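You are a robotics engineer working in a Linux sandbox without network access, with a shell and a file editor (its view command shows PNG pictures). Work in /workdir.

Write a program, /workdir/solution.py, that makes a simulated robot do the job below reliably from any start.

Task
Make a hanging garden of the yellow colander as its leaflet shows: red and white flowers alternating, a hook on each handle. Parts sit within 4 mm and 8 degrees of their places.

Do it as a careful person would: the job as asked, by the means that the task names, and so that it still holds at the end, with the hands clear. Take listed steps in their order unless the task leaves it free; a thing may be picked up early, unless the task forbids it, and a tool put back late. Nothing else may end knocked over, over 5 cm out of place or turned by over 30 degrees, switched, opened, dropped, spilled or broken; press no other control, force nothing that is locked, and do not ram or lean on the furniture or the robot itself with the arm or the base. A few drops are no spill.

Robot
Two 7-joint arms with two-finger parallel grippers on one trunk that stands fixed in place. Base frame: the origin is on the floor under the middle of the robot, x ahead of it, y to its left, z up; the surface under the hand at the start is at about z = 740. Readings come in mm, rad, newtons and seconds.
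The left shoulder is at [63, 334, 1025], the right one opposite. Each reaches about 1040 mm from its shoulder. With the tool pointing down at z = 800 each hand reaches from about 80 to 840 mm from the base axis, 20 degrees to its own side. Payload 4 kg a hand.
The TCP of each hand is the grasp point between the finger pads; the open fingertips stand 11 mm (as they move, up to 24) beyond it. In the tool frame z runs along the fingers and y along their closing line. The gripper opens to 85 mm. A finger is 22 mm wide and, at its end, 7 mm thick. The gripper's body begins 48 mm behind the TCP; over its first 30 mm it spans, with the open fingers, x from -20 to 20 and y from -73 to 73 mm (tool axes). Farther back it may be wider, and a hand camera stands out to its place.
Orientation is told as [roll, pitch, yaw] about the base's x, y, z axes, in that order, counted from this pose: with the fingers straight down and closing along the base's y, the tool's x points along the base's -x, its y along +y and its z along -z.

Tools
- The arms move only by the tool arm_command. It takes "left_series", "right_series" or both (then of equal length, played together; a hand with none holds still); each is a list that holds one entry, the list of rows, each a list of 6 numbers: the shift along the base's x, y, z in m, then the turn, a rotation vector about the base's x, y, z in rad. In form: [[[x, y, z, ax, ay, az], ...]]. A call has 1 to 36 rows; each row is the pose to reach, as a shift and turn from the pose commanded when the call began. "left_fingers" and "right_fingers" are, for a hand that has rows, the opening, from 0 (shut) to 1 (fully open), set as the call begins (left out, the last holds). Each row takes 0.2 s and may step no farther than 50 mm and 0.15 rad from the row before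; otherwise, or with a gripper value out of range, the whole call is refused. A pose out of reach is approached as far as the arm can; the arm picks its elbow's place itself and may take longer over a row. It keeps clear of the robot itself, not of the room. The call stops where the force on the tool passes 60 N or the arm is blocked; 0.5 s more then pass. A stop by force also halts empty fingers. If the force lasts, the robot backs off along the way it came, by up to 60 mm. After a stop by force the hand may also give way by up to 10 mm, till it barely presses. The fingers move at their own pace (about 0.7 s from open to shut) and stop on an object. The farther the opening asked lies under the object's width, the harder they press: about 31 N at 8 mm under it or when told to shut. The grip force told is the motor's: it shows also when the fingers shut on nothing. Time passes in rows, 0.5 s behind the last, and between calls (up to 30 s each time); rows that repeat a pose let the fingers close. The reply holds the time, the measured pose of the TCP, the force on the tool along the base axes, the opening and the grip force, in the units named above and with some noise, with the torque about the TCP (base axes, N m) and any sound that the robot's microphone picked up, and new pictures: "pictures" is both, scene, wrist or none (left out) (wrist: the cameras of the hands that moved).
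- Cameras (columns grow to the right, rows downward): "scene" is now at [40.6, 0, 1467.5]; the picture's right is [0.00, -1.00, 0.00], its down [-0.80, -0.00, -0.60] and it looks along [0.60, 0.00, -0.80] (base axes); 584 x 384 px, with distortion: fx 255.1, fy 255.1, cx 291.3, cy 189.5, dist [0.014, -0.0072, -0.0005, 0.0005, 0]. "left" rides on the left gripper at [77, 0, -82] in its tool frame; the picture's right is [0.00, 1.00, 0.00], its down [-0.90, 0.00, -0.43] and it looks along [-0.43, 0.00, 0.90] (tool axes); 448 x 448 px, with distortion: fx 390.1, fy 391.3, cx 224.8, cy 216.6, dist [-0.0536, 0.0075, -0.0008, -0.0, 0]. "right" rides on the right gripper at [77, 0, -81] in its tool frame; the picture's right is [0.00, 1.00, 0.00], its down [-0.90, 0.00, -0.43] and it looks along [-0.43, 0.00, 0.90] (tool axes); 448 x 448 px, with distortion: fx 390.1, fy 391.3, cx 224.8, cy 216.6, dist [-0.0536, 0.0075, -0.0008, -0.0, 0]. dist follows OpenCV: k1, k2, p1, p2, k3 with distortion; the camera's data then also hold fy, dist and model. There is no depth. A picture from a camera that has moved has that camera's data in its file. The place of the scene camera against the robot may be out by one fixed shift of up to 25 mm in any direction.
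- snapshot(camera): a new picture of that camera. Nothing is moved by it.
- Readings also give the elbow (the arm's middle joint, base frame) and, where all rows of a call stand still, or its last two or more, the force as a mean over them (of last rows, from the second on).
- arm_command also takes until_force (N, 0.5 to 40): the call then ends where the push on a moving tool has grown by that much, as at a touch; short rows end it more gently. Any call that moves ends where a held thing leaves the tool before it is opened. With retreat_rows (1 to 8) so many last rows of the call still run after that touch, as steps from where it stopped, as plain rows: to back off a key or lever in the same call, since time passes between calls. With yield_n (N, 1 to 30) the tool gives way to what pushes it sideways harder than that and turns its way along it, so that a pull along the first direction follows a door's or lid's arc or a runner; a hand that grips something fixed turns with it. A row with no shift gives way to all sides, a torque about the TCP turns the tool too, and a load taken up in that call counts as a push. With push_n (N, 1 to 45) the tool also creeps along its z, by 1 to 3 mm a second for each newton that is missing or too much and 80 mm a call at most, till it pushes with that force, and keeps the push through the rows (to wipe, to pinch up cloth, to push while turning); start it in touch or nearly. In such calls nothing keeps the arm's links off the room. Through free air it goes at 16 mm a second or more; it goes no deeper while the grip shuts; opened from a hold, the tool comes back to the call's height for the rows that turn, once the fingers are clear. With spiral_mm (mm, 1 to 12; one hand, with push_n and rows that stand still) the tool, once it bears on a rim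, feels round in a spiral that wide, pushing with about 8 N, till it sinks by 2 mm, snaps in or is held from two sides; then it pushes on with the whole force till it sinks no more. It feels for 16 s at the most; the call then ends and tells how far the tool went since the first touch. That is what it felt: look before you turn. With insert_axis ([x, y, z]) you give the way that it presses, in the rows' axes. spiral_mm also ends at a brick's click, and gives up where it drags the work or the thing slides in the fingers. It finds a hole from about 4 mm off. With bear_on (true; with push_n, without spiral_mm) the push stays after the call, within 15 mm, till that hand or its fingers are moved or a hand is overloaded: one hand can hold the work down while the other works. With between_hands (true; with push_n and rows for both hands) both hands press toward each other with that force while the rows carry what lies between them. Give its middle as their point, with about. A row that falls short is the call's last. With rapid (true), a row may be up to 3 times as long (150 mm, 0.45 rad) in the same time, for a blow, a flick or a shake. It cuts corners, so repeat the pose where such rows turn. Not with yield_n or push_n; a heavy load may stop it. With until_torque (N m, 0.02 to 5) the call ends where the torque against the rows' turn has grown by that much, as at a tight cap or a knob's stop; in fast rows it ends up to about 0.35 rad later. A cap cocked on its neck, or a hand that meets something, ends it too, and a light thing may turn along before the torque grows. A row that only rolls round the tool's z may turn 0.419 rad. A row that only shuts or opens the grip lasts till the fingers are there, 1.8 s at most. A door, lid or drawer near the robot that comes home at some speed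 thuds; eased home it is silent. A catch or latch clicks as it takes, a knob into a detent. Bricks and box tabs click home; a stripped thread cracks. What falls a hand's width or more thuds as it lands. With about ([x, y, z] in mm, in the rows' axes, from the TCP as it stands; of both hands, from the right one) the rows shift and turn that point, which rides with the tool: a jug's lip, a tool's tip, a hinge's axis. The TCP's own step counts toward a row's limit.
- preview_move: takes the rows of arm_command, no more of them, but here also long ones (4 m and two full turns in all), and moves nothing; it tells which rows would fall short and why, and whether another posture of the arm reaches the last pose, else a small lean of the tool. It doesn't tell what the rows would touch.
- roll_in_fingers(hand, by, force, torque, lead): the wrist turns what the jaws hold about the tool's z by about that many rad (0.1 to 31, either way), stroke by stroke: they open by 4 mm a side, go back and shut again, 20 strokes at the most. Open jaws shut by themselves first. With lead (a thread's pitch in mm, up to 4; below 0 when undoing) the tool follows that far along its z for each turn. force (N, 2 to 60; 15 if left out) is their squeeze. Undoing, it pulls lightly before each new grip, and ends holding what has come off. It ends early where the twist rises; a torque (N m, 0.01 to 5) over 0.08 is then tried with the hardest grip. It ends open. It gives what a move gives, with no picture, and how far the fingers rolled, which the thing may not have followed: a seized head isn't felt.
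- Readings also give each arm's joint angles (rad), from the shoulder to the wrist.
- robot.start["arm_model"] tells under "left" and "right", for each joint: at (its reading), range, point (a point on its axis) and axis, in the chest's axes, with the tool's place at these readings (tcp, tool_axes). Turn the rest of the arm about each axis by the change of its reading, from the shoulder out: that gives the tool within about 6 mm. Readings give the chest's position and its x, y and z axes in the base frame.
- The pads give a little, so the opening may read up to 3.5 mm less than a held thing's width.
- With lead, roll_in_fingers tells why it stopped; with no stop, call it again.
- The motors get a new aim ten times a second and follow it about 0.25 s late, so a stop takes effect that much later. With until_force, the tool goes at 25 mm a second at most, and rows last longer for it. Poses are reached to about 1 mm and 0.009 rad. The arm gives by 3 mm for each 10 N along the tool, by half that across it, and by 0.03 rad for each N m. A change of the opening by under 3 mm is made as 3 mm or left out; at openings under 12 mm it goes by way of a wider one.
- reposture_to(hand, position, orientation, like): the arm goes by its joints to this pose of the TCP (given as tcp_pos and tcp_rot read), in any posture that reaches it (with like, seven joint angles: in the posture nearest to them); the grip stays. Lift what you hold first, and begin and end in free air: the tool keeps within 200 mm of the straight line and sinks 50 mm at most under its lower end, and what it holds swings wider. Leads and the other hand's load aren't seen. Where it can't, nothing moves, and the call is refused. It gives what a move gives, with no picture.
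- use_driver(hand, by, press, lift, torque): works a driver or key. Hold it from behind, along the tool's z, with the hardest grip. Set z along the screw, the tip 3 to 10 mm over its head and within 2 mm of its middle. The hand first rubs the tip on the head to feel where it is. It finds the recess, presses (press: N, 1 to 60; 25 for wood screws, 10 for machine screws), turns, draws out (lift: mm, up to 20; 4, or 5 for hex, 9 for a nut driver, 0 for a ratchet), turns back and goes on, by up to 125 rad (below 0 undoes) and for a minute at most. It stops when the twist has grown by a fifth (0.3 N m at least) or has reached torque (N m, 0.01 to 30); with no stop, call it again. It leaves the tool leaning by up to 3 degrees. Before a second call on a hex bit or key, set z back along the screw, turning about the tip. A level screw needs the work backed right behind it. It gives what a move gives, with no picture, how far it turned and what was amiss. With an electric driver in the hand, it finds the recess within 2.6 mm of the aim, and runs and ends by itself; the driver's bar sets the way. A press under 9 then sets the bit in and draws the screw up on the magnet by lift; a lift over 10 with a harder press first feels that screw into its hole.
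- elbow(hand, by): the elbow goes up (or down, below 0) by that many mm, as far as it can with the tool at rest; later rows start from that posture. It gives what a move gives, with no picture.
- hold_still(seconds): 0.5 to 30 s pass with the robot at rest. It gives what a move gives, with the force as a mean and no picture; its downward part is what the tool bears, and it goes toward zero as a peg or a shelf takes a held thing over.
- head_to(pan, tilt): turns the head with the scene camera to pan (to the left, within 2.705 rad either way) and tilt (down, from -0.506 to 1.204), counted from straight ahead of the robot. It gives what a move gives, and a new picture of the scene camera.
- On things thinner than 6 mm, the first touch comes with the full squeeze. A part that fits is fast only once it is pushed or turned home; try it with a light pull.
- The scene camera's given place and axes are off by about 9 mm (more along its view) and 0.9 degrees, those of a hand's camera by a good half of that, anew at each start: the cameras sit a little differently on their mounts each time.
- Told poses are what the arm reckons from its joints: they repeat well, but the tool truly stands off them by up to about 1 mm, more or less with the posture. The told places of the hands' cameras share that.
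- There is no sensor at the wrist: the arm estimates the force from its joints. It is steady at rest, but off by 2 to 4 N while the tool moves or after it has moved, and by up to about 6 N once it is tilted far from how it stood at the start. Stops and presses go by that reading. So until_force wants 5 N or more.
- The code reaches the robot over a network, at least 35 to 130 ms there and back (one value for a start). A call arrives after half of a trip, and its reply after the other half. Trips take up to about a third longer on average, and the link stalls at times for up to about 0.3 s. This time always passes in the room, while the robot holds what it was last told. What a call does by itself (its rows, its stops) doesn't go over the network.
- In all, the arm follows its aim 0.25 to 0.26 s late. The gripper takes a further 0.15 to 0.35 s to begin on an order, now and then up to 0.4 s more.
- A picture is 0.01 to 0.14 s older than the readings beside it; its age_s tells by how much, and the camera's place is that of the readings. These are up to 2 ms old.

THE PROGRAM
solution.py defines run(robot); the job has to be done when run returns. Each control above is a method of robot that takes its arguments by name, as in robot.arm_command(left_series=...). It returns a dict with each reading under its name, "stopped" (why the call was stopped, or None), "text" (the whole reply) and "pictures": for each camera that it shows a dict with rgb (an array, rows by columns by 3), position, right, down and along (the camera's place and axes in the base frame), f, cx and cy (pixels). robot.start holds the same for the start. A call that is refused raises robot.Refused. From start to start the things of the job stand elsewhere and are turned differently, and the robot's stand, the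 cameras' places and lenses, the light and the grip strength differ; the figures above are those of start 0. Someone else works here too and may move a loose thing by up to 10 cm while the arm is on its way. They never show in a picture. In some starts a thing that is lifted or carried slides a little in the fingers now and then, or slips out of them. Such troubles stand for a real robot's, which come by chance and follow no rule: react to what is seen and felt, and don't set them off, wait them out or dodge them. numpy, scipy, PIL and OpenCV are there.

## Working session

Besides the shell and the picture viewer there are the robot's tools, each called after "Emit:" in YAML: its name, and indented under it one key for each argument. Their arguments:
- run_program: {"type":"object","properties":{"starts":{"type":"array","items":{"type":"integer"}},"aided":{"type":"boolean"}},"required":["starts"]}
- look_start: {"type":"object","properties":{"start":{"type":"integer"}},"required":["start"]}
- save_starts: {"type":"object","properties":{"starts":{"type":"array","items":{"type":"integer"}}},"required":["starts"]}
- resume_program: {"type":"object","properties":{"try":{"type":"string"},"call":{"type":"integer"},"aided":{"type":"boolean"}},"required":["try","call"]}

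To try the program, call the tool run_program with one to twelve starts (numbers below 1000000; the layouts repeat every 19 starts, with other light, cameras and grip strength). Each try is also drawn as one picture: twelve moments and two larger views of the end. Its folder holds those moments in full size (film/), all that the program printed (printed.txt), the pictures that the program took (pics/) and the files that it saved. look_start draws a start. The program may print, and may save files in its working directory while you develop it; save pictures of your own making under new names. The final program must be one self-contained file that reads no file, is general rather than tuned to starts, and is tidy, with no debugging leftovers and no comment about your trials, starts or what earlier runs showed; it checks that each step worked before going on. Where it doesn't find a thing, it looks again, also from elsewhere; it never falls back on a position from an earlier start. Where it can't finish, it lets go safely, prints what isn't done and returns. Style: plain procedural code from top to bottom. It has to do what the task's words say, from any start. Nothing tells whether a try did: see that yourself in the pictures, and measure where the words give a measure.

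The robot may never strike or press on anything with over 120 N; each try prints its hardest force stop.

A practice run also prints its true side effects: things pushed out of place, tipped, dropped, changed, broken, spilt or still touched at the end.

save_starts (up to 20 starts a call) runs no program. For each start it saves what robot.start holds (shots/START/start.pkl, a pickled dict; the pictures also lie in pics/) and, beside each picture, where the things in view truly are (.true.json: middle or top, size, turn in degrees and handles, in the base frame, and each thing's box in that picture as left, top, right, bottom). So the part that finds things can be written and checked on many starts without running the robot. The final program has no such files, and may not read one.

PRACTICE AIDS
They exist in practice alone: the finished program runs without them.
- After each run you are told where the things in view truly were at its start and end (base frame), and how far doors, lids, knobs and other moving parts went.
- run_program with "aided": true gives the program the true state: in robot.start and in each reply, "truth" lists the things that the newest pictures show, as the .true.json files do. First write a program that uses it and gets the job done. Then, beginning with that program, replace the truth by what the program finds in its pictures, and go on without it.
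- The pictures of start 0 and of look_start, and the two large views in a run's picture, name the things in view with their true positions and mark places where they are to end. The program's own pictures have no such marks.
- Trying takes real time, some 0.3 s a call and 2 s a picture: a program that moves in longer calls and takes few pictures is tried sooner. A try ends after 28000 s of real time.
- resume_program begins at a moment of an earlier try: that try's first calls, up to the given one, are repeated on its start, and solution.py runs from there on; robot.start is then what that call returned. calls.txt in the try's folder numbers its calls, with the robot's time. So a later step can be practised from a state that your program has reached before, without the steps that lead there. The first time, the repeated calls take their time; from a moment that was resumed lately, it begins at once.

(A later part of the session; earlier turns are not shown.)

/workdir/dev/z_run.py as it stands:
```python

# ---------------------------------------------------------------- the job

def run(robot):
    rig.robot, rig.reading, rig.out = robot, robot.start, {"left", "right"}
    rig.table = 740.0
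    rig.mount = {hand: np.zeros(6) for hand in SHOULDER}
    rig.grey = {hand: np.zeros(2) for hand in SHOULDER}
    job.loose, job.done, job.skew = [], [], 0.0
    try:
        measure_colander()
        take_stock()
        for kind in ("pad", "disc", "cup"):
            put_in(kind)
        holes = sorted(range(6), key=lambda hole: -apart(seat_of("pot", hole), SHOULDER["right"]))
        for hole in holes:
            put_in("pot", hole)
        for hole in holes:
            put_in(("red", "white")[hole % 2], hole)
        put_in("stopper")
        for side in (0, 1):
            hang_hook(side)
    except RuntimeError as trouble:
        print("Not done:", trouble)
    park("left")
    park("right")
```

View /workdir/v/a.png

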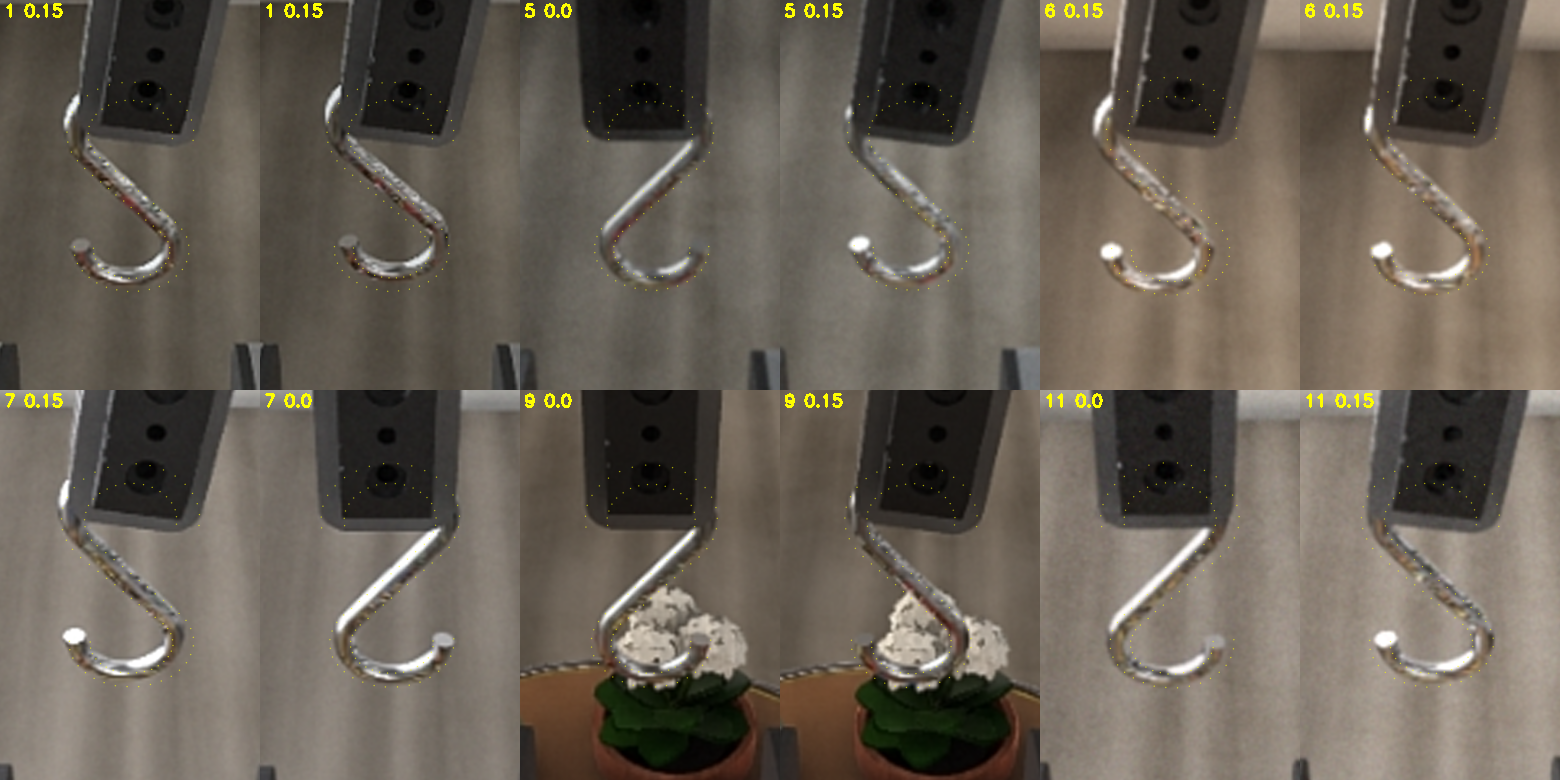

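```bash
cd /workdir; ./build.sh; cat build.sh; wc -l dev/*.py solution.py; cat dev/a_motion.py
```

```text
1134 solution.py
#!/bin/bash
cd /workdir/dev
if [ "$1" = final ]; then cat [a-n]_*.py z_run.py | grep -v '#DEV' > ../solution.py; else cat [a-n]_*.py z_run.py rec.py > ../solution.py; fi
cd ..; python -m py_compile solution.py; wc -l solution.py
   208 dev/a_motion.py
   126 dev/b_camera.py
   119 dev/c_colander.py
   102 dev/d_parts.py
   176 dev/e_plan.py
   212 dev/f_job.py
   125 dev/g_hooks.py
    40 dev/rec.py
    26 dev/z_run.py
  1134 solution.py
  2268 total
"""Build the hanging garden in the yellow colander, in the order of its leaflet.

Lengths are in mm and angles in rad, in the robot's base frame. A hand's attitude is a heading (the
side that its camera is on) and a lean (how far the fingers point that way instead of straight
down), so the closing line is always level.
"""
from types import SimpleNamespace

import cv2
import numpy as np
from scipy import ndimage
from scipy.optimize import least_squares
from scipy.spatial import cKDTree
from scipy.spatial.transform import Rotation

UP = np.array([0.0, 0.0, 1.0])
SHOULDER = {"left": np.array([60.0, 330.0, 1025.0]), "right": np.array([60.0, -330.0, 1025.0])}
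OTHER = {"left": "right", "right": "left"}
UPPER_ARM, FOREARM, WRIST_BACK = 420.8, 314.4, 309.5
MIN_REACH, MAX_REACH = 280.0, 724.0
CAMERA_AT = np.array([77.0, 0.0, -82.0])
CAMERA_ALONG = np.array([-0.43, 0.0, 0.903])
LOOK_DOWN = 0.44

rig = SimpleNamespace()
job = SimpleNamespace()


# ---------------------------------------------------------------- moving the arms

def wrap(angle, period=2 * np.pi):
    return (angle + period / 2) % period - period / 2


def level(angle):
    return np.array([np.cos(angle), np.sin(angle), 0.0])


def bearing(vector):
    return np.arctan2(vector[1], vector[0])


def turn(angle):
    return np.array([level(angle), level(angle + np.pi / 2), UP]).T


def apart(a, b):
    return np.hypot(a[0] - b[0], a[1] - b[1])


def tool_axes(heading, lean):
    ahead = level(heading)
    return np.array([ahead * np.cos(lean) + UP * np.sin(lean), level(heading - np.pi / 2),
                     ahead * np.sin(lean) - UP * np.cos(lean)]).T


def outward(hand, point):
    return bearing(np.asarray(point)[:2] - SHOULDER[hand][:2])


def unwound(hand, point, heading):
    """The heading that the wrist reaches without turning the camera past the shoulder."""
    return outward(hand, point) + wrap(heading - outward(hand, point))


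def tool_frame(hand):
    axes = Rotation.from_euler("xyz", rig.reading[hand + "_tcp_rot"]).as_matrix() @ np.diag([-1.0, 1.0, -1.0])
    return np.array(rig.reading[hand + "_tcp_pos"], float), axes


def tool_pose(hand):
    pos, axes = tool_frame(hand)
    return pos, unwound(hand, pos, np.arctan2(axes[0, 1], -axes[1, 1])), np.arctan2(axes[2, 0], -axes[2, 2])


def wrist_from_shoulder(hand, pos, heading, lean):
    return pos - WRIST_BACK * tool_axes(heading, lean)[:, 2] - SHOULDER[hand]


def within_reach(hand, pos, heading, lean):
    """The point itself, or the nearest one at that height that the arm reaches."""
    wrist = wrist_from_shoulder(hand, pos, heading, lean)
    limits = np.sqrt(np.maximum(np.array([MIN_REACH, MAX_REACH]) ** 2 - wrist[2] ** 2, 1.0))
    return pos + np.append(wrist[:2], 0.0) * (np.clip(1.0, *limits / np.hypot(*wrist[:2])) - 1)


def elbow_up(hand, pos, heading, lean):
    """Joint angles for a pose with the elbow right above the line from shoulder to wrist."""
    wrist = wrist_from_shoulder(hand, pos, heading, lean)
    span = np.linalg.norm(wrist)
    bend = np.arccos(np.clip((span ** 2 - UPPER_ARM ** 2 - FOREARM ** 2) / (2 * UPPER_ARM * FOREARM), -1, 1))
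    slant = np.arccos(wrist[2] / span) - np.arctan2(FOREARM * np.sin(bend), UPPER_ARM + FOREARM * np.cos(bend))
    forearm = Rotation.from_euler("ZY", [bearing(wrist), slant + bend]).as_matrix()
    tool = forearm.T @ tool_axes(heading, lean) @ turn(np.pi)
    roll = wrap(bearing(tool[:, 2]), np.pi)
    tool = turn(-roll) @ tool
    side = np.sign(SHOULDER[hand][1])
    return np.array([-side * bearing(wrist), slant, 0.0, bend, side * roll, np.arctan2(tool[0, 2], tool[2, 2]),
                     side * np.arctan2(tool[1, 0], tool[1, 1])])


def command(hand, rows, opening=None, **options):
    options[hand + "_series"] = [np.array(rows, float).tolist()]
    if opening is not None:
        options[hand + "_fingers"] = float(np.clip(opening / 85, 0, 1))
    rig.reading = rig.robot.arm_command(**options)
    return rig.reading["stopped"]


def move(hand, pos, heading=None, lean=None, opening=None, step=36.0, settle=1, **options):
    """Go straight to a pose. Returns why the move was stopped, or None."""
    pos0, heading0, lean0 = tool_pose(hand)
    pos = np.asarray(pos, float)
    heading = heading0 if heading is None else unwound(hand, pos, heading)
    lean = lean0 if lean is None else lean
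    angle = np.hypot(heading - heading0, lean - lean0)
    count = int(max(1, np.ceil(np.linalg.norm(pos - pos0) / step), np.ceil(angle / 0.11)))
    shares = list(np.arange(1, count + 1) / count) + [1.0] * settle
    for first in range(0, len(shares), 24):
        here, axes = tool_frame(hand)
        rows = []
        for share in shares[first:first + 24]:
            attitude = heading0 + (heading - heading0) * share, lean0 + (lean - lean0) * share
            point = within_reach(hand, pos0 + (pos - pos0) * share, *attitude) if share < 1 else pos
            rows.append([*(point - here) / 1000, *Rotation.from_matrix(tool_axes(*attitude) @ axes.T).as_rotvec()])
        if command(hand, rows, opening, **options):
            break
    return rig.reading["stopped"]


def move_exactly(hand, pos, heading, lean, **options):
    stopped = move(hand, pos, heading, lean, **options)
    for _ in range(2):
        if not stopped and np.linalg.norm(tool_frame(hand)[0] - pos) > 0.7:
            stopped = move(hand, pos, heading, lean)
    return stopped


def set_fingers(hand, opening):
    """Ask for an opening, and return what it is once the fingers have come to rest."""
    command(hand, np.zeros((5, 6)), opening)
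    for _ in range(4):
        before = rig.reading[hand + "_opening"]
        command(hand, np.zeros((1, 6)))
        if abs(rig.reading[hand + "_opening"] - before) < 0.8:
            break
    return rig.reading[hand + "_opening"]


def rise(hand, height, **options):
    pos, heading, lean = tool_pose(hand)
    if pos[2] < height - 2:
        return move(hand, within_reach(hand, np.array([pos[0], pos[1], height]), heading, lean), **options)
    return None


def swing(hand, pos, heading, lean):
    """Cross free air by the joints, which keeps the elbow up, in short legs, which keep the way straight."""
    start, goal = np.hstack(tool_pose(hand)), np.hstack([pos, unwound(hand, pos, heading), lean])
    legs = int(max(np.linalg.norm((goal - start)[:3]) / 300, abs(goal - start)[3] / 2.2)) + 1
    for leg in np.linspace(start, goal, legs + 1)[1:]:
        pose = within_reach(hand, leg[:3], *leg[3:]), *leg[3:]
        angles = Rotation.from_matrix(tool_axes(*leg[3:]) @ np.diag([-1.0, 1.0, -1.0])).as_euler("xyz")
        try:
            rig.reading = rig.robot.reposture_to(hand=hand, position=pose[0].tolist(), orientation=angles.tolist(),
                                                 like=elbow_up(hand, *pose).tolist())
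        except rig.robot.Refused:
            log('REFUSED', hand, pose)  #DEV
            move(hand, *pose)
        if rig.reading["stopped"]:
            return rig.reading["stopped"]
    return None


def travel(hand, pos, heading, lean, height):
    """Go up to a safe height and across to above a point."""
    goal = within_reach(hand, np.array([pos[0], pos[1], max(height, pos[2])]), heading, lean)
    return rise(hand, height, settle=0) or swing(hand, goal, heading, lean)


def reaches(hand, pos, heading, lean):
    limits = np.array(rig.robot.start["arm_model"][hand]["range"])
    angles = elbow_up(hand, pos, heading, lean)
    return (MIN_REACH <= np.linalg.norm(wrist_from_shoulder(hand, pos, heading, lean)) <= MAX_REACH
            and (angles > limits[:, 0] + 0.06).all() and (angles < limits[:, 1] - 0.06).all())


def park(hand):
    if hand in rig.out:
        travel(hand, np.array([400.0, np.sign(SHOULDER[hand][1]) * 400.0, 1100.0]), 0.0, 0.0, rig.table + 300)
        rig.out.remove(hand)


def take_turn(hand):
    """Clear the table for one hand."""
    park(OTHER[hand])
    rig.out.add(hand)


def view(hand, target, distance, spin=0.0, lean=LOOK_DOWN):
    """Take a picture of a point from above with an empty hand."""
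    take_turn(hand)
    heading = outward(hand, target) + spin
    pos = target - tool_axes(heading, lean) @ (CAMERA_AT + CAMERA_ALONG * distance)
    pos = within_reach(hand, pos, heading, lean)
    if travel(hand, pos, heading, lean, rig.table + 270) or (pos[2] < rig.table + 270 and move(hand, pos, heading, lean)):
        raise RuntimeError("the %s arm was stopped on its way" % hand)
    return snapshot(hand)
```

```bash
cd /workdir; cat dev/b_camera.py dev/c_colander.py
```

```text
# ---------------------------------------------------------------- cameras

def camera_of(picture, mount):
    """A picture with its camera's place, corrected by the measured error of the mount."""
    axes = Rotation.from_matrix(np.array([picture["right"], picture["down"], picture["along"]]).T).as_matrix()
    lens = np.array([[picture["f"], 0, picture["cx"]], [0, picture["fy"], picture["cy"]], [0, 0, 1.0]])
    return SimpleNamespace(at=picture["position"] + axes @ mount[:3], lens=lens, picture=picture,
                           axes=axes @ Rotation.from_rotvec(mount[3:]).as_matrix(),
                           dist=np.array(picture["dist"], float), rgb=picture["rgb"])


def snapshot(hand):
    return develop(rig.robot.snapshot(camera=hand)["pictures"][hand], hand)


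def develop(picture, hand):
    """A hand camera's picture with its brightness, its tint against the table's grey, and its edges."""
    cam = camera_of(picture, rig.mount[hand])
    cam.hand = hand
    smooth = cv2.GaussianBlur(cam.rgb.astype(np.float32), (0, 0), 1.0) + 8
    cam.bright = smooth.mean(2)
    cam.tint = (np.log(smooth[..., [0, 2]] / smooth[..., [1]]) - rig.grey[hand]).astype(np.float32)
    dx, dy = (cv2.Sobel(np.sqrt(smooth), -1, *order) * 100 for order in ((1, 0), (0, 1)))
    on_edge = cv2.Canny(dx.astype(np.int16), dy.astype(np.int16), 110, 170, L2gradient=True) > 0
    doubled = on_edge * np.minimum(np.hypot(dx, dy).max(2) / 300, 1) * np.exp(1j * np.angle(((dx + 1j * dy) ** 2).sum(2)))
    cam.edges = np.dstack([doubled.real, doubled.imag]).astype(np.float32)
    return cam


def project(cam, points):
    local = (np.asarray(points, float) - cam.at) @ cam.axes
    x, y = np.moveaxis(np.clip(local[..., :2] / np.maximum(local[..., 2:], 1.0), -1.6, 1.6), -1, 0)
    k1, k2, p1, p2, k3 = cam.dist
    r2 = x * x + y * y
    gain = 1 + r2 * (k1 + r2 * (k2 + r2 * k3))
    bent = np.stack([x * gain + 2 * p1 * x * y + p2 * (r2 + 2 * x * x),
                     y * gain + 2 * p2 * x * y + p1 * (r2 + 2 * y * y)], -1)
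    return bent * np.diag(cam.lens)[:2] + cam.lens[:2, 2]


def unproject(cam, pixels, height):
    """Where the rays of pixels reach a height."""
    flat = cv2.undistortPoints(np.asarray(pixels, float).reshape(-1, 1, 2), cam.lens, cam.dist).reshape(-1, 2)
    rays = np.c_[flat, np.ones(len(flat))] @ cam.axes.T
    return cam.at + rays * ((height - cam.at[2]) / np.minimum(rays[:, 2], -0.05))[:, None]


def sample(image, pixels):
    count = pixels.size // 2
    grid = np.resize(pixels.astype(np.float32), (count // 1024 + 1, 1024, 2))
    values = cv2.remap(image.astype(np.float32), grid, None, cv2.INTER_LINEAR, borderMode=cv2.BORDER_CONSTANT)
    return values.reshape(grid.size // 2, -1)[:count].reshape(pixels.shape[:-1] + image.shape[2:])


def blobs(mask, least=1):
    """Masks of the connected parts of a mask, the largest first."""
    count, labels, stats, _ = cv2.connectedComponentsWithStats(mask.astype(np.uint8))
    order = sorted(range(1, count), key=lambda i: -stats[i, 4])
    return [labels == i for i in order if stats[i, 4] >= least]


def middle_of(mask):
    return np.argwhere(mask).mean(0)[::-1]


def ring(radius, height, centre=(0.0, 0.0), count=24):
    angles = np.arange(count) * 2 * np.pi / count
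    return np.c_[centre[0] + radius * np.cos(angles), centre[1] + radius * np.sin(angles), np.full(count, height)]


def lines(corners, count=12):
    return np.array([np.linspace(a, b, count + 2)[1:-1] for a, b in zip(corners, corners[1:])])


def lattice(*ranges):
    return np.stack(np.meshgrid(*ranges, indexing="ij"), -1).reshape(-1, len(ranges))


def posed(curves, places, turns):
    """Copies of some curves at several places, each turned by its rotation vector."""
    turned = curves.reshape(-1, 3) @ Rotation.from_rotvec(turns).as_matrix().transpose(0, 2, 1)
    return (turned + places[:, None]).reshape((-1,) + curves.shape)


def agreement(cam, curves, slack):
    """For each set of curves, the share that runs along edges of the picture, give or take some mm."""
    pixels = project(cam, curves)
    blur = max(0.8, slack * cam.lens[0, 0] / np.linalg.norm(curves.reshape(-1, 3).mean(0) - cam.at))
    field = cv2.GaussianBlur(cam.edges, (0, 0), blur) * blur * 2.3
    field /= np.maximum(1, np.linalg.norm(field, axis=2, keepdims=True))
    dx, dy = np.moveaxis(np.gradient(pixels, axis=-2), -1, 0)
    seen = sample(field, pixels)
    return ((seen[..., 0] * (dy * dy - dx * dx) - seen[..., 1] * 2 * dx * dy) / (dx * dx + dy * dy + 1e-9)).mean((-1, -2))


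def fit_edges(cams, curves_at, start, steps, slack):
    """Search ever finer grids of parameters for the curves that lie best on the pictures' edges."""
    best, offsets = np.array(start, float), lattice(*[np.arange(-2, 3)] * len(start)) * steps
    while True:
        scores = np.mean([agreement(cam, curves_at(best + offsets), max(slack, 0.45)) for cam in cams], 0)
        best = best + offsets[scores.argmax()]
        if slack < 0.15:
            return best, scores.max()
        offsets, slack = offsets * 0.55, slack * 0.55


def fit_pose(cam, curves, place, axes, pivot, freedoms, slack):
    """Fit a thing's pose by steps along some freedoms, each a shift and a turn about a pivot."""
    def poses_at(steps):
        motion = steps @ np.array(freedoms)
        turns = Rotation.from_rotvec(motion[:, 3:])
        return pivot + turns.apply(place - pivot) + motion[:, :3], (turns * Rotation.from_matrix(axes)).as_rotvec()

    steps, score = fit_edges([cam], lambda p: posed(curves, *poses_at(p)), np.zeros(len(freedoms)), 1, slack)
    places, turns = poses_at(steps[None])
    return places[0], Rotation.from_rotvec(turns[0]).as_matrix(), score


def shift(vector):
    return np.append(vector, np.zeros(3))


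def twist(vector):
    return np.append(np.zeros(3), vector)

# ---------------------------------------------------------------- the colander, and the hand cameras' mounts

def drain_holes():
    """The holes of the colander, with x along its handles and z from the table."""
    half = [(72.2, 6.5, 51.4), (75.3, 17.6, 55.7), (81.8, 6.4, 60.5), (81.7, 23.9, 63.8), (88.3, 12.7, 68.8),
            (89.9, 23.9, 74.0), (95.3, 6.4, 77.8), (97.3, 17.6, 83.5), (101.6, 6.5, 89.3)]
    cluster = np.array([(89.2, 0.0, 68.8)] + [(x, side * y, z) for x, y, z in half for side in (1, -1)])
    bottom = ([np.zeros(3)] + [12.8 * level(k * np.pi / 3) for k in range(6)]
              + [25.3 * level(0.258 + k * np.pi / 6) for k in range(12)])
    return np.vstack([np.array(bottom) + 29.6 * UP] + [cluster @ turn(0.151 + k * np.pi / 3).T for k in range(6)])


def dark_dots(cam):
    bright = cv2.GaussianBlur(cam.rgb[..., :2].astype(np.float32).mean(2), (0, 0), 0.8)
    around = cv2.morphologyEx(bright, cv2.MORPH_CLOSE, cv2.getStructuringElement(cv2.MORPH_ELLIPSE, (19, 19)))
    depth = (around - bright) / np.maximum(around, 50)
    count, labels, stats, _ = cv2.connectedComponentsWithStats(((depth > 0.18) & (around > 70)).astype(np.uint8))
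    dots = [i for i in range(1, count) if 4 <= stats[i, 4] <= 220 and max(stats[i, 2:4]) <= 18
            and stats[i, 4] > 0.45 * stats[i, 2] * stats[i, 3]]
    return np.array(ndimage.center_of_mass(np.clip(depth - 0.12, 0, 0.25), labels, dots)).reshape(-1, 2)[:, ::-1]


def vote_for_colander(cam, dots, holes, heights):
    """The place and yaw at which most drain holes fall on dark dots."""
    best, cell = (0, None), 2.5
    for foot in rig.table + np.array(heights):
        seen = np.array([unproject(cam, dots, foot + z)[:, :2] for z in holes[:, 2]])
        for yaw in np.arange(0, np.pi / 3, 0.03):
            origins = (seen - (holes @ turn(yaw).T)[:, None, :2]).reshape(-1, 2)
            corner = np.median(seen[0], axis=0) - 40 * cell
            cells = np.clip((origins - corner) // cell, -4, 83).astype(int) + 4
            votes = np.bincount(cells @ [88, 1], minlength=88 * 88).reshape(88, 88)[1:-1, 1:-1]
            votes = cv2.GaussianBlur(votes.astype(np.float32), (0, 0), 0.8)
            if votes.max() > best[0]:
                peak = corner + (np.array(np.unravel_index(votes.argmax(), votes.shape)) - 2.5) * cell
                best = (votes.max(), np.array([*peak, foot, 0.0, 0.0, yaw]))
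    return best[1]


def spot_colander():
    """Rough place of the largest yellow thing in the head camera."""
    for pan, tilt in ((0.0, 0.95), (0.4, 0.85), (-0.4, 0.85)):
        cam = camera_of(rig.robot.head_to(pan=pan, tilt=tilt)["pictures"]["scene"], np.zeros(6))
        red, green, blue = np.moveaxis(cam.rgb.astype(float), -1, 0)
        yellow = (green > 1.35 * blue + 12) & (green > 0.78 * red) & (red > 0.85 * green)
        for blob in blobs(yellow, least=800)[:1]:
            return unproject(cam, [middle_of(blob)], rig.table + 105)[0] - 105 * UP
    raise RuntimeError("the colander was not found")


def fit_drain_holes(cams, mount, free_mount):
    """The colander's place and yaw, and if asked the camera's mount, from its holes. None if they disagree."""
    holes, enough = drain_holes(), 50 if free_mount else 20
    pairs, start = [], None
    for cam in cams:
        dots = dark_dots(cam)
        if len(dots) < enough:
            continue
        pose = vote_for_colander(cam, dots, holes, np.arange(-24, 25, 8) if free_mount else [0])
        start = pose[[0, 1, 2, 5]] if start is None else start
        pose[5] = start[3] + wrap(pose[5] - start[3], np.pi / 3)
        for limit in (7.0, 4.0, 2.5, 1.5):
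            def pixels_at(p):
                return project(cam, holes @ Rotation.from_euler("xyz", p[3:]).as_matrix().T + p[:3])
            gaps, nearest = cKDTree(dots).query(pixels_at(pose))
            good = gaps < limit
            if good.sum() >= 15:
                pose = least_squares(lambda p: (pixels_at(p)[good] - dots[nearest[good]]).ravel(), pose,
                                     loss="soft_l1", x_scale="jac").x
        if good.sum() >= max(enough, 0.4 * len(dots)):
            pairs.append((cam.picture, holes[good], dots[nearest[good]]))
    if len(pairs) < (4 if free_mount else 1):
        return None

    def misses(p):
        return np.concatenate([(project(camera_of(picture, p[4:] if free_mount else mount),
                                        points @ turn(p[3]).T + p[:3]) - dots).ravel()
                               for picture, points, dots in pairs] + [[0 if free_mount else 2 * (p[2] - rig.table)]])

    fit = least_squares(misses, np.append(start, mount) if free_mount else start, x_scale="jac")
    return (fit.x[:3], fit.x[3], fit.x[4:]) if fit.fun.std() < 1.5 else None


def calibrate(hand):
    """Measure a hand camera's mount and grey on the colander. Returns the colander's place, yaw and pictures."""
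    for _ in range(4):
        park("left")
        park("right")
        middle = spot_colander() + 30 * UP
        side = np.sign(SHOULDER[hand][1])
        cams = [view(hand, middle, distance, side * spin, lean) for distance, spin, lean in
                ((400, 0, 0.44), (290, -1.4, 0.44), (270, -0.5, 0.05), (290, 0, 0.8), (270, 0.6, 0.1), (290, 1.5, 0.44))]
        fit = fit_drain_holes(cams, np.zeros(6), True)
        if fit:
            colours = np.vstack([cam.rgb[:290:4, ::4].reshape(-1, 3) for cam in cams]) + 8.0
            tints = np.log(colours[:, [0, 2]] / colours[:, [1]])
            rig.grey[hand] = np.median(tints[(np.abs(tints).max(1) < 0.35) & (colours.max(1) < 230)], 0)
            rig.mount[hand] = fit[2]
            return fit[0], fit[1], [develop(cam.picture, hand) for cam in cams]
    raise RuntimeError("the colander could not be measured")


def handle_edges():
    """Both edges of each handle's bar and legs, as seen from above."""
    one = np.vstack([lines(np.array([(118.0, -40.0 - e, 126.0), (136.6 + e, -27 - e / 2, 126.0), (136.6 + e, 27 + e / 2, 126.0),
                                     (118.0, 40.0 + e, 126.0)]), 24) for e in (-3.7, 3.7)])
    return np.vstack([one, one @ turn(np.pi).T])


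def measure_colander():
    """Calibrate both hands, and find the table's height and the colander with its handles."""
    first = calibrate("right")[0]
    place, yaw, cams = calibrate("left")
    rig.table = (first[2] + place[2]) / 2
    poses = np.array([(*place[:2], yaw + k * np.pi / 3) for k in range(3)])
    scores = sum(agreement(cam, standing(handle_edges(), poses, rig.table), 1.5) for cam in cams)
    job.at, job.yaw = np.array([*place[:2], rig.table]), poses[scores.argmax(), 2]
    log('colander', job.at, np.degrees(job.yaw), scores)  #DEV
```

```bash
cd /workdir; cat dev/d_parts.py dev/e_plan.py
```

```text
# ---------------------------------------------------------------- the parts, and finding them

def rectangle(half_length, half_width, height, middle=0.0):
    return lines(np.array([(middle + x * half_length, y * half_width, height)
                           for x, y in ((1, 1), (-1, 1), (-1, -1), (1, -1), (1, 1))]), 24)


def thrice(points):
    return np.array([points @ turn(k * 2 * np.pi / 3).T for k in range(3)])


# Seen from above, a part has an outline of edges and a face of its tint, maybe beside darker spots.
# It is gripped at the height "grip" with the fingertips no lower than "low"; "jaws" are its width,
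# the opening to come with and the opening to ask for. Its foot ends "seat" over the table.
HOLES = np.array([77.5 * level(np.pi / 6 + k * np.pi / 3) for k in range(6)])
FLOWER = dict(radius=25, height=96, period=2 * np.pi / 3, least=0.4, outline=thrice(ring(12.1, 87, (11.7, 0), 42)[np.r_[-12:12]]),
              face=thrice(ring(6, 90, (12, 0), 8)).reshape(-1, 3), grip=70, low=55, jaws=(46, 64, 44), seat=94)
PARTS = {kind: SimpleNamespace(**{"period": 0.0, "dark": None, **fields}) for kind, fields in {
    "pad": dict(radius=27, height=20, outline=np.array([ring(27, 20)]), least=0.45, face=ring(17, 20),
                tint=(-0.61, -0.10), spread=(0.3, 0.22), grip=13, low=5, jaws=(54, 72, 41), seat=32),
    "disc": dict(radius=115, height=22, period=np.pi / 3, least=0.4,
                 outline=np.array([ring(114.7, 6.5), ring(26, 22), ring(20.7, 22)] + [ring(24.5, 6.5, hole) for hole in HOLES]),
                 face=np.vstack([ring(42, 6.5, count=12), ring(108, 6.5, count=12)]), tint=(0.25, -0.24),
                 spread=(0.13, 0.13), grip=18, low=9, jaws=(52, 72, 44), seat=124),
    "cup": dict(radius=25, height=80, outline=np.array([ring(25, 80), ring(15.8, 80)]), least=0.52, face=ring(20.3, 80),
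                dark=ring(9, 80, count=8), tint=(0.03, -0.08), spread=(0.1, 0.14), grip=73, low=63, jaws=(50, 68, 41), seat=84),
    "pot": dict(radius=28, height=54, outline=np.array([ring(28.2, 54), ring(23.7, 54)]), least=0.45, face=ring(25, 54),
                tint=(0.5, -0.18), spread=(0.17, 0.14), grip=51, low=41, jaws=(55, 72, 46), seat=90),
    "red": dict(FLOWER, tint=(1.15, 0.26), spread=(0.45, 0.3)),
    "white": dict(FLOWER, tint=(-0.03, 0.04), spread=(0.14, 0.16), dark=thrice(ring(2, 74, (-20, 0), 3)).reshape(-1, 3)),
    "stopper": dict(radius=24, height=33, outline=np.array([ring(23.3, 11), ring(7.8, 33)]), least=0.38, face=ring(15, 11),
                    tint=(-0.47, 0.42), spread=(0.3, 0.22), grip=25, low=14, jaws=(16, 40, 8), seat=155),
    "block": dict(radius=67, height=57, period=np.pi, least=0.38, face=lattice(np.linspace(-55, 55, 8), [-11, 11], [24]),
                  outline=np.vstack([rectangle(65, 18, 24), rectangle(13, 2.7, 24, 32.5)[::2], rectangle(13, 2.7, 24, -32.5)[::2]]),
                  tint=(0.3, -0.3), spread=(0.19, 0.25)),
}.items()}


def coloured(cam, kind):
    return (np.abs(cam.tint - PARTS[kind].tint) < PARTS[kind].spread).all(2)


def leafy(cam):
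    return (cam.tint[..., 0] < -0.2) & (cam.tint[..., 1] < -0.3)


def standing(curves, poses, foot):
    """Curves at poses given as x, y and, where it matters, yaw."""
    return posed(curves, np.c_[poses[:, :2], np.full(len(poses), foot)], poses[:, 2:].sum(1)[:, None] * UP)


def find_upright(kind, cam, foot):
    """Things of a kind that stand at a height, picked by the tint of their face and fitted by their edges."""
    shape, mask = PARTS[kind], coloured(cam, kind)
    if kind == "white":
        reach = np.ones((int(26000 / (cam.at[2] - foot - 60)) | 1, 1))
        mask &= cv2.dilate(cv2.dilate(cv2.erode(leafy(cam).astype(np.uint8), None), reach), reach.T) > 0
    cell = 6.0 if shape.radius > 50 else 3.0
    spots = unproject(cam, np.vstack([np.argwhere(mask)[::5, ::-1], [[224, 224]]]), foot + shape.face[0, 2])[:, :2]
    spots = np.unique(np.round(spots[np.linalg.norm(spots - cam.at[:2], axis=1) < 900] / cell), axis=0) * cell
    poses = np.vstack([np.c_[spots - (turn(yaw) @ shape.face[0])[:2], np.full(len(spots), yaw)]
                       for yaw in np.arange(0, shape.period + 0.01, 0.8 / cell)])[:, :3 if shape.period else 2]

    def mean_at(image, points):
        return sample(image, project(cam, standing(points, poses, foot))).mean(1) if len(poses) else np.zeros(0)

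    poses = poses[mean_at(mask, shape.face[1::5]) > 0.5]
    poses = poses[mean_at(mask, shape.face) > 0.7]
    if shape.dark is not None:
        poses = poses[mean_at(cam.bright, shape.face) > 1.3 * mean_at(cam.bright, shape.dark)]
    found = []
    scores = agreement(cam, standing(shape.outline, poses, foot), cell / 2) if len(poses) else []
    while len(poses) and scores.max() > 0.45 * shape.least:
        pose, score = fit_edges([cam], lambda p: standing(shape.outline, p, foot), poses[scores.argmax()],
                                [cell / 2, cell / 2, 0.3 / cell][:poses.shape[1]], cell / 3)
        if score > shape.least:
            found.append(SimpleNamespace(kind=kind, at=np.array([*pose[:2], foot]), yaw=pose[2:].sum(), score=score))
        others = np.linalg.norm(poses[:, :2] - poses[scores.argmax(), :2], axis=1) > 1.5 * shape.radius
        poses, scores = poses[others], scores[others]
    return found


def leaflet_points(across, heights):
    """Points on the leaflet's sloping board, from the middle of its foot."""
    return np.stack(np.broadcast_arrays(0.56 * np.asarray(heights), across, heights), -1)


def find_leaflet(cam):
    """Points all over the leaflet's stand, or None if it is not in the picture."""
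    corners = leaflet_points([-211, -211, 0, 211, 211, 0, -211], [0, 266, 266, 266, 0, 0, 0])
    curves = np.vstack([lines(corners), lines(leaflet_points(0, [10, 240]))]
                       + [lines(leaflet_points([-202, 0, 202], height)) for height in (85, 163, 240)])
    poses = lattice(np.arange(640, 900, 8), np.arange(-400, 500, 12), np.arange(-0.3, 0.31, 0.05))
    scores = agreement(cam, standing(curves[:, ::2], poses, rig.table), 4)
    pose, score = max((fit_edges([cam], lambda p: standing(curves, p, rig.table), start, [3, 5, 0.02], 2.5)
                       for start in poses[np.argsort(-scores)[:60:4]]), key=lambda fit: fit[1])
    if score < 0.3:
        return None
    board = leaflet_points(*lattice(np.linspace(-212, 212, 31), np.linspace(0, 266, 23)).T)
    sides = lattice(np.linspace(0, 196, 15), [-212, 212], np.linspace(0, 266, 20))
    return standing(np.vstack([board, sides[sides[:, 0] >= 0.56 * sides[:, 2]]]), pose[None], rig.table)[0]

# ---------------------------------------------------------------- what stands where

def column(at, radius, height, lid=True):
    count = max(8, int(radius * 0.8))
    return at + np.vstack([ring(radius, z, count=count) for z in np.linspace(0, height, int(height / 13) + 2)]
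                          + [ring(min(radius / 2, 26), height, count=12)] * lid)


def surface(thing):
    if thing.kind == "block":
        return standing(np.vstack([rectangle(65, 18, 24)[:, ::2], rectangle(45, 3, 57)[:, ::2]]).reshape(-1, 3),
                        np.array([(*thing.at[:2], thing.yaw)]), thing.at[2])[0]
    if thing.kind in ("disc", "stopper"):
        return np.vstack([column(thing.at, PARTS[thing.kind].radius, 10),
                          column(thing.at, PARTS[thing.kind].jaws[0] / 2, PARTS[thing.kind].height)])
    return column(thing.at, PARTS[thing.kind].radius, PARTS[thing.kind].height)


def seat_of(kind, hole=None):
    return job.at + (0 if hole is None else turn(job.yaw + job.skew) @ HOLES[hole]) + PARTS[kind].seat * UP


def colander_surface():
    wall = [ring(radius, z, count=70) for radius, z in ((72, 51), (89, 69), (102, 89), (111, 108), (117, 130))]
    handles = np.vstack([handle_edges()[:, ::5].reshape(-1, 3) * (1, 1, share) for share in (0.3, 0.55, 0.8, 1.03)])
    return job.at + np.vstack(wall + [column(0, 121, 131, False), handles @ turn(job.yaw).T])


def obstacles(without=None, hole=-1):
    """Points on all that is known to stand about, but for one loose thing or what is planted in one hole."""
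    planted = [column(seat_of(kind, k), PARTS[kind].radius, PARTS[kind].height)
               for kind, k in job.done if k != hole and kind not in ("pad", "disc")]
    return np.vstack([job.leaflet, colander_surface()] + planted
                     + [surface(thing) for thing in job.loose if thing is not without])


def note_things(cam, kinds=tuple(PARTS)):
    """Enter the upright things of a picture in the list of loose things, and return them."""
    found = [thing for kind in kinds for thing in find_upright(kind, cam, rig.table) if apart(thing.at, job.at) > 95]
    for thing in sorted(found, key=lambda thing: thing.score):
        job.loose = [old for old in job.loose if apart(old.at, thing.at) > 36 + 40 * (old.kind == thing.kind in ("disc", "block"))]
        job.loose.append(thing)
    return found


def find_clutter(cams):
    """Points that some picture shows as coloured but unknown, and that none shows as bare table."""
    cells = lattice(np.arange(250, 1000, 14), np.arange(-800, 800, 14), rig.table + np.array([30, 60, 90, 120]))
    coloured_in, bare_in = np.zeros((2, len(cells)))
    for cam in cams:
        tinted = np.abs(cam.tint).max(2) > 0.2
        known = np.zeros(tinted.shape, np.uint8)
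        known[260:, :95] = known[260:, 353:] = 1
        for points in [job.leaflet, colander_surface()] + [surface(thing) for thing in job.loose]:
            cv2.fillConvexPoly(known, cv2.convexHull(project(cam, points).astype(np.int32)), 1)
        unknown = cv2.dilate(known, np.ones((17, 17))) == 0
        pixels = project(cam, cells)
        coloured_in += sample(unknown & ndimage.binary_opening(tinted, iterations=2), pixels)
        bare_in += sample(unknown & ~ndimage.binary_dilation(tinted, iterations=3), pixels)
    return cells[(coloured_in > 0.5) & (bare_in < 0.5)]


def survey(hand):
    """Look over one hand's half of the table."""
    stops = {"left": ((470, 150, 0, 0.44), (780, 170, 0, 0.5), (780, 470, 0, 0.55), (470, 480, 0, 0.44)),
             "right": ((430, -70, 0, 0.44), (760, -70, 0, 0.5), (780, -340, 0, 0.55), (780, -560, -0.9, 0.85),
                       (440, -580, -1.5, 0.85), (430, -330, 0, 0.44))}
    take_turn(hand)
    set_fingers(hand, 85)
    cams = []
    for x, y, heading, lean in stops[hand]:
        cams.append(view(hand, np.array([x, y, rig.table]), 520, heading - outward(hand, (x, y)), lean))
        note_things(cams[-1])
    return cams


def take_stock():
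    for across in (0.7 * job.at[1], 200.0, -100.0):
        target = np.array([880.0, across, rig.table + 110])
        job.leaflet = find_leaflet(view("left", target, 560, -outward("left", target), 0.9))
        if job.leaflet is not None:
            break
    else:
        raise RuntimeError("the leaflet was not found")
    job.clutter = find_clutter(survey("right") + survey("left"))
    job.wall = min([-400.0] + [thing.at[1] for thing in job.loose]) - 115
    log('stock', [(t.kind, t.at[:2].round()) for t in job.loose], len(job.clutter))  #DEV


# ---------------------------------------------------------------- choosing how to hold the hand

def fingertip(opening):
    """How far the fingertips stand beyond the TCP."""
    return np.sqrt(57 ** 2 - (opening / 2 - 5) ** 2) - 31.9


def clearance(points, hand, pos, heading, lean, opening):
    """The least room between the hand and some points, at a pose and on the way up from it."""
    tip, half = fingertip(opening), opening / 2
    boxes = np.array([(-11, 11, half + 7, tip - 6, tip), (-11, 11, half + 13, tip - 42, tip - 6),
                      (-16, 16, half + 32, tip - 75, tip - 42), (-20, 20, 73, -100, -48), (-54, 66, 38, -160, -82),
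                      (66, 100, 20, -120, -83), (40, 80, 50, -162, -128), (-50, 50, 50, -370, -160)], np.float32).T[..., None]
    axes, room = tool_axes(heading, lean), 99.0
    for lift in (0, 60, 120, 180):
        place = within_reach(hand, pos + lift * UP, heading, lean)
        if len(points) and (lift == 0 or apart(place, pos) > 1):
            x, y, z = ((points - place) @ axes).astype(np.float32).T
            gaps = (np.maximum(np.maximum(boxes[0] - x, x - boxes[1]), 0) ** 2 + np.maximum(abs(y) - boxes[2], 0) ** 2
                    + np.maximum(np.maximum(boxes[3] - z, z - boxes[4]), 0) ** 2)
            room = min(room, np.sqrt(gaps.min()))
    return room


def best_attitude(hand, pose_at, attitudes, points, opening, lift):
    """Of some (heading, lean) pairs, the one with most room and least twist: (merit, position, heading, lean)."""
    best = (-np.inf, None, None, None)
    middle = pose_at(*attitudes[0])
    points, clutter = (cloud[np.linalg.norm((cloud - middle)[:, :2], axis=1) < 260] for cloud in (points, job.clutter))
    for heading, lean in sorted(attitudes, key=lambda pair: abs(wrap(pair[0] - outward(hand, middle)))):
        pos, spin = pose_at(heading, lean), abs(wrap(heading - outward(hand, middle)))
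        wrist, camera = pos - WRIST_BACK * tool_axes(heading, lean)[:, 2], pos + tool_axes(heading, lean) @ CAMERA_AT
        if (26 - 2 * spin > best[0] and spin < 2.7 and min(wrist[1] - 60, camera[1] - 30) > job.wall
                and all(reaches(hand, pos + up * UP, heading, lean) for up in (0, lift))):
            room = clearance(points, hand, pos, heading, lean, opening)
            merit = (min(room, 18) + min(room, 6) * 4 - 24 - 2 * spin
                     + min(clearance(clutter, hand, pos, heading, lean, opening), 20) * 0.4)
            best = max(best, (merit, pos, heading, lean), key=lambda choice: choice[0])
    return best


def grip_point(shape, foot, heading, lean):
    """Where the TCP goes to hold an upright thing whose foot is at a point."""
    beyond = (shape.grip - shape.low - 11 * np.sin(lean)) / np.cos(lean)
    return foot + shape.grip * UP + tool_axes(heading, lean)[:, 2] * (beyond - fingertip(shape.jaws[0]))


def plan_transfer(thing, seat, hole):
    """The hand and attitude to take a thing with, and the heading to set it down with."""
    shape = PARTS[thing.kind]
    here, there = obstacles(thing, hole if apart(thing.at, seat) < 30 else -1), obstacles(thing, hole)
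    around, plans = np.arange(0, 2 * np.pi, np.pi / 18), []
    for hand in sorted(SHOULDER, key=lambda hand: apart(SHOULDER[hand], thing.at) - 150 * (hand in rig.out)):
        for lean in (0.3, 0.15, 0.45, 0.0, 0.6, 0.72, 0.85):
            take = best_attitude(hand, lambda h, t: grip_point(shape, thing.at, h, t), [(h, lean) for h in around],
                                 here, shape.jaws[1], 90)
            if take[1] is None:
                continue
            headings = take[2] - thing.yaw + job.yaw + around[::6] if thing.kind == "disc" else around
            put = best_attitude(hand, lambda h, t: grip_point(shape, seat, h, t), [(h, lean) for h in headings],
                                there, shape.jaws[0] + 12, 90)
            if put[1] is not None:
                plans.append(SimpleNamespace(merit=take[0] + put[0] - 8 * abs(lean - 0.25), take_merit=take[0], hand=hand,
                                             heading=take[2], lean=lean, put_heading=put[2]))
                if plans[-1].merit > 47:
                    break
        if plans and max(plan.merit for plan in plans) > 35:
            break
    return max(plans, key=lambda plan: plan.merit, default=None)


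def free_spot(near):
    """A bare place on the table that is easy to reach, not far from a point."""
    spots = lattice(np.arange(380, 700, 20), np.arange(max(job.wall + 130, -500), 480, 20), [rig.table])
    room = cKDTree(np.vstack([obstacles(), job.clutter])[:, :2]).query(spots[:, :2])[0]
    room[np.linalg.norm(spots - job.at, axis=1) < 150] = 0
    return spots[np.argmax(np.minimum(room, 120) - 0.08 * np.linalg.norm((spots - near)[:, :2], axis=1))]


def cross(hand, pos, heading, lean, radius=0.0, hang=0.0):
    """Travel to above a point, just clear of all on the way. A load has a radius and hangs below the TCP."""
    take_turn(hand)
    way = np.linspace(tool_frame(hand)[0][:2], pos[:2], 30)
    points = obstacles()
    near = points[cKDTree(way).query(points[:, :2])[0] < max(95, radius + 50), 2]
    return travel(hand, pos, heading, lean, near.max(initial=rig.table + 130) + 35 + max(hang, 35))
```

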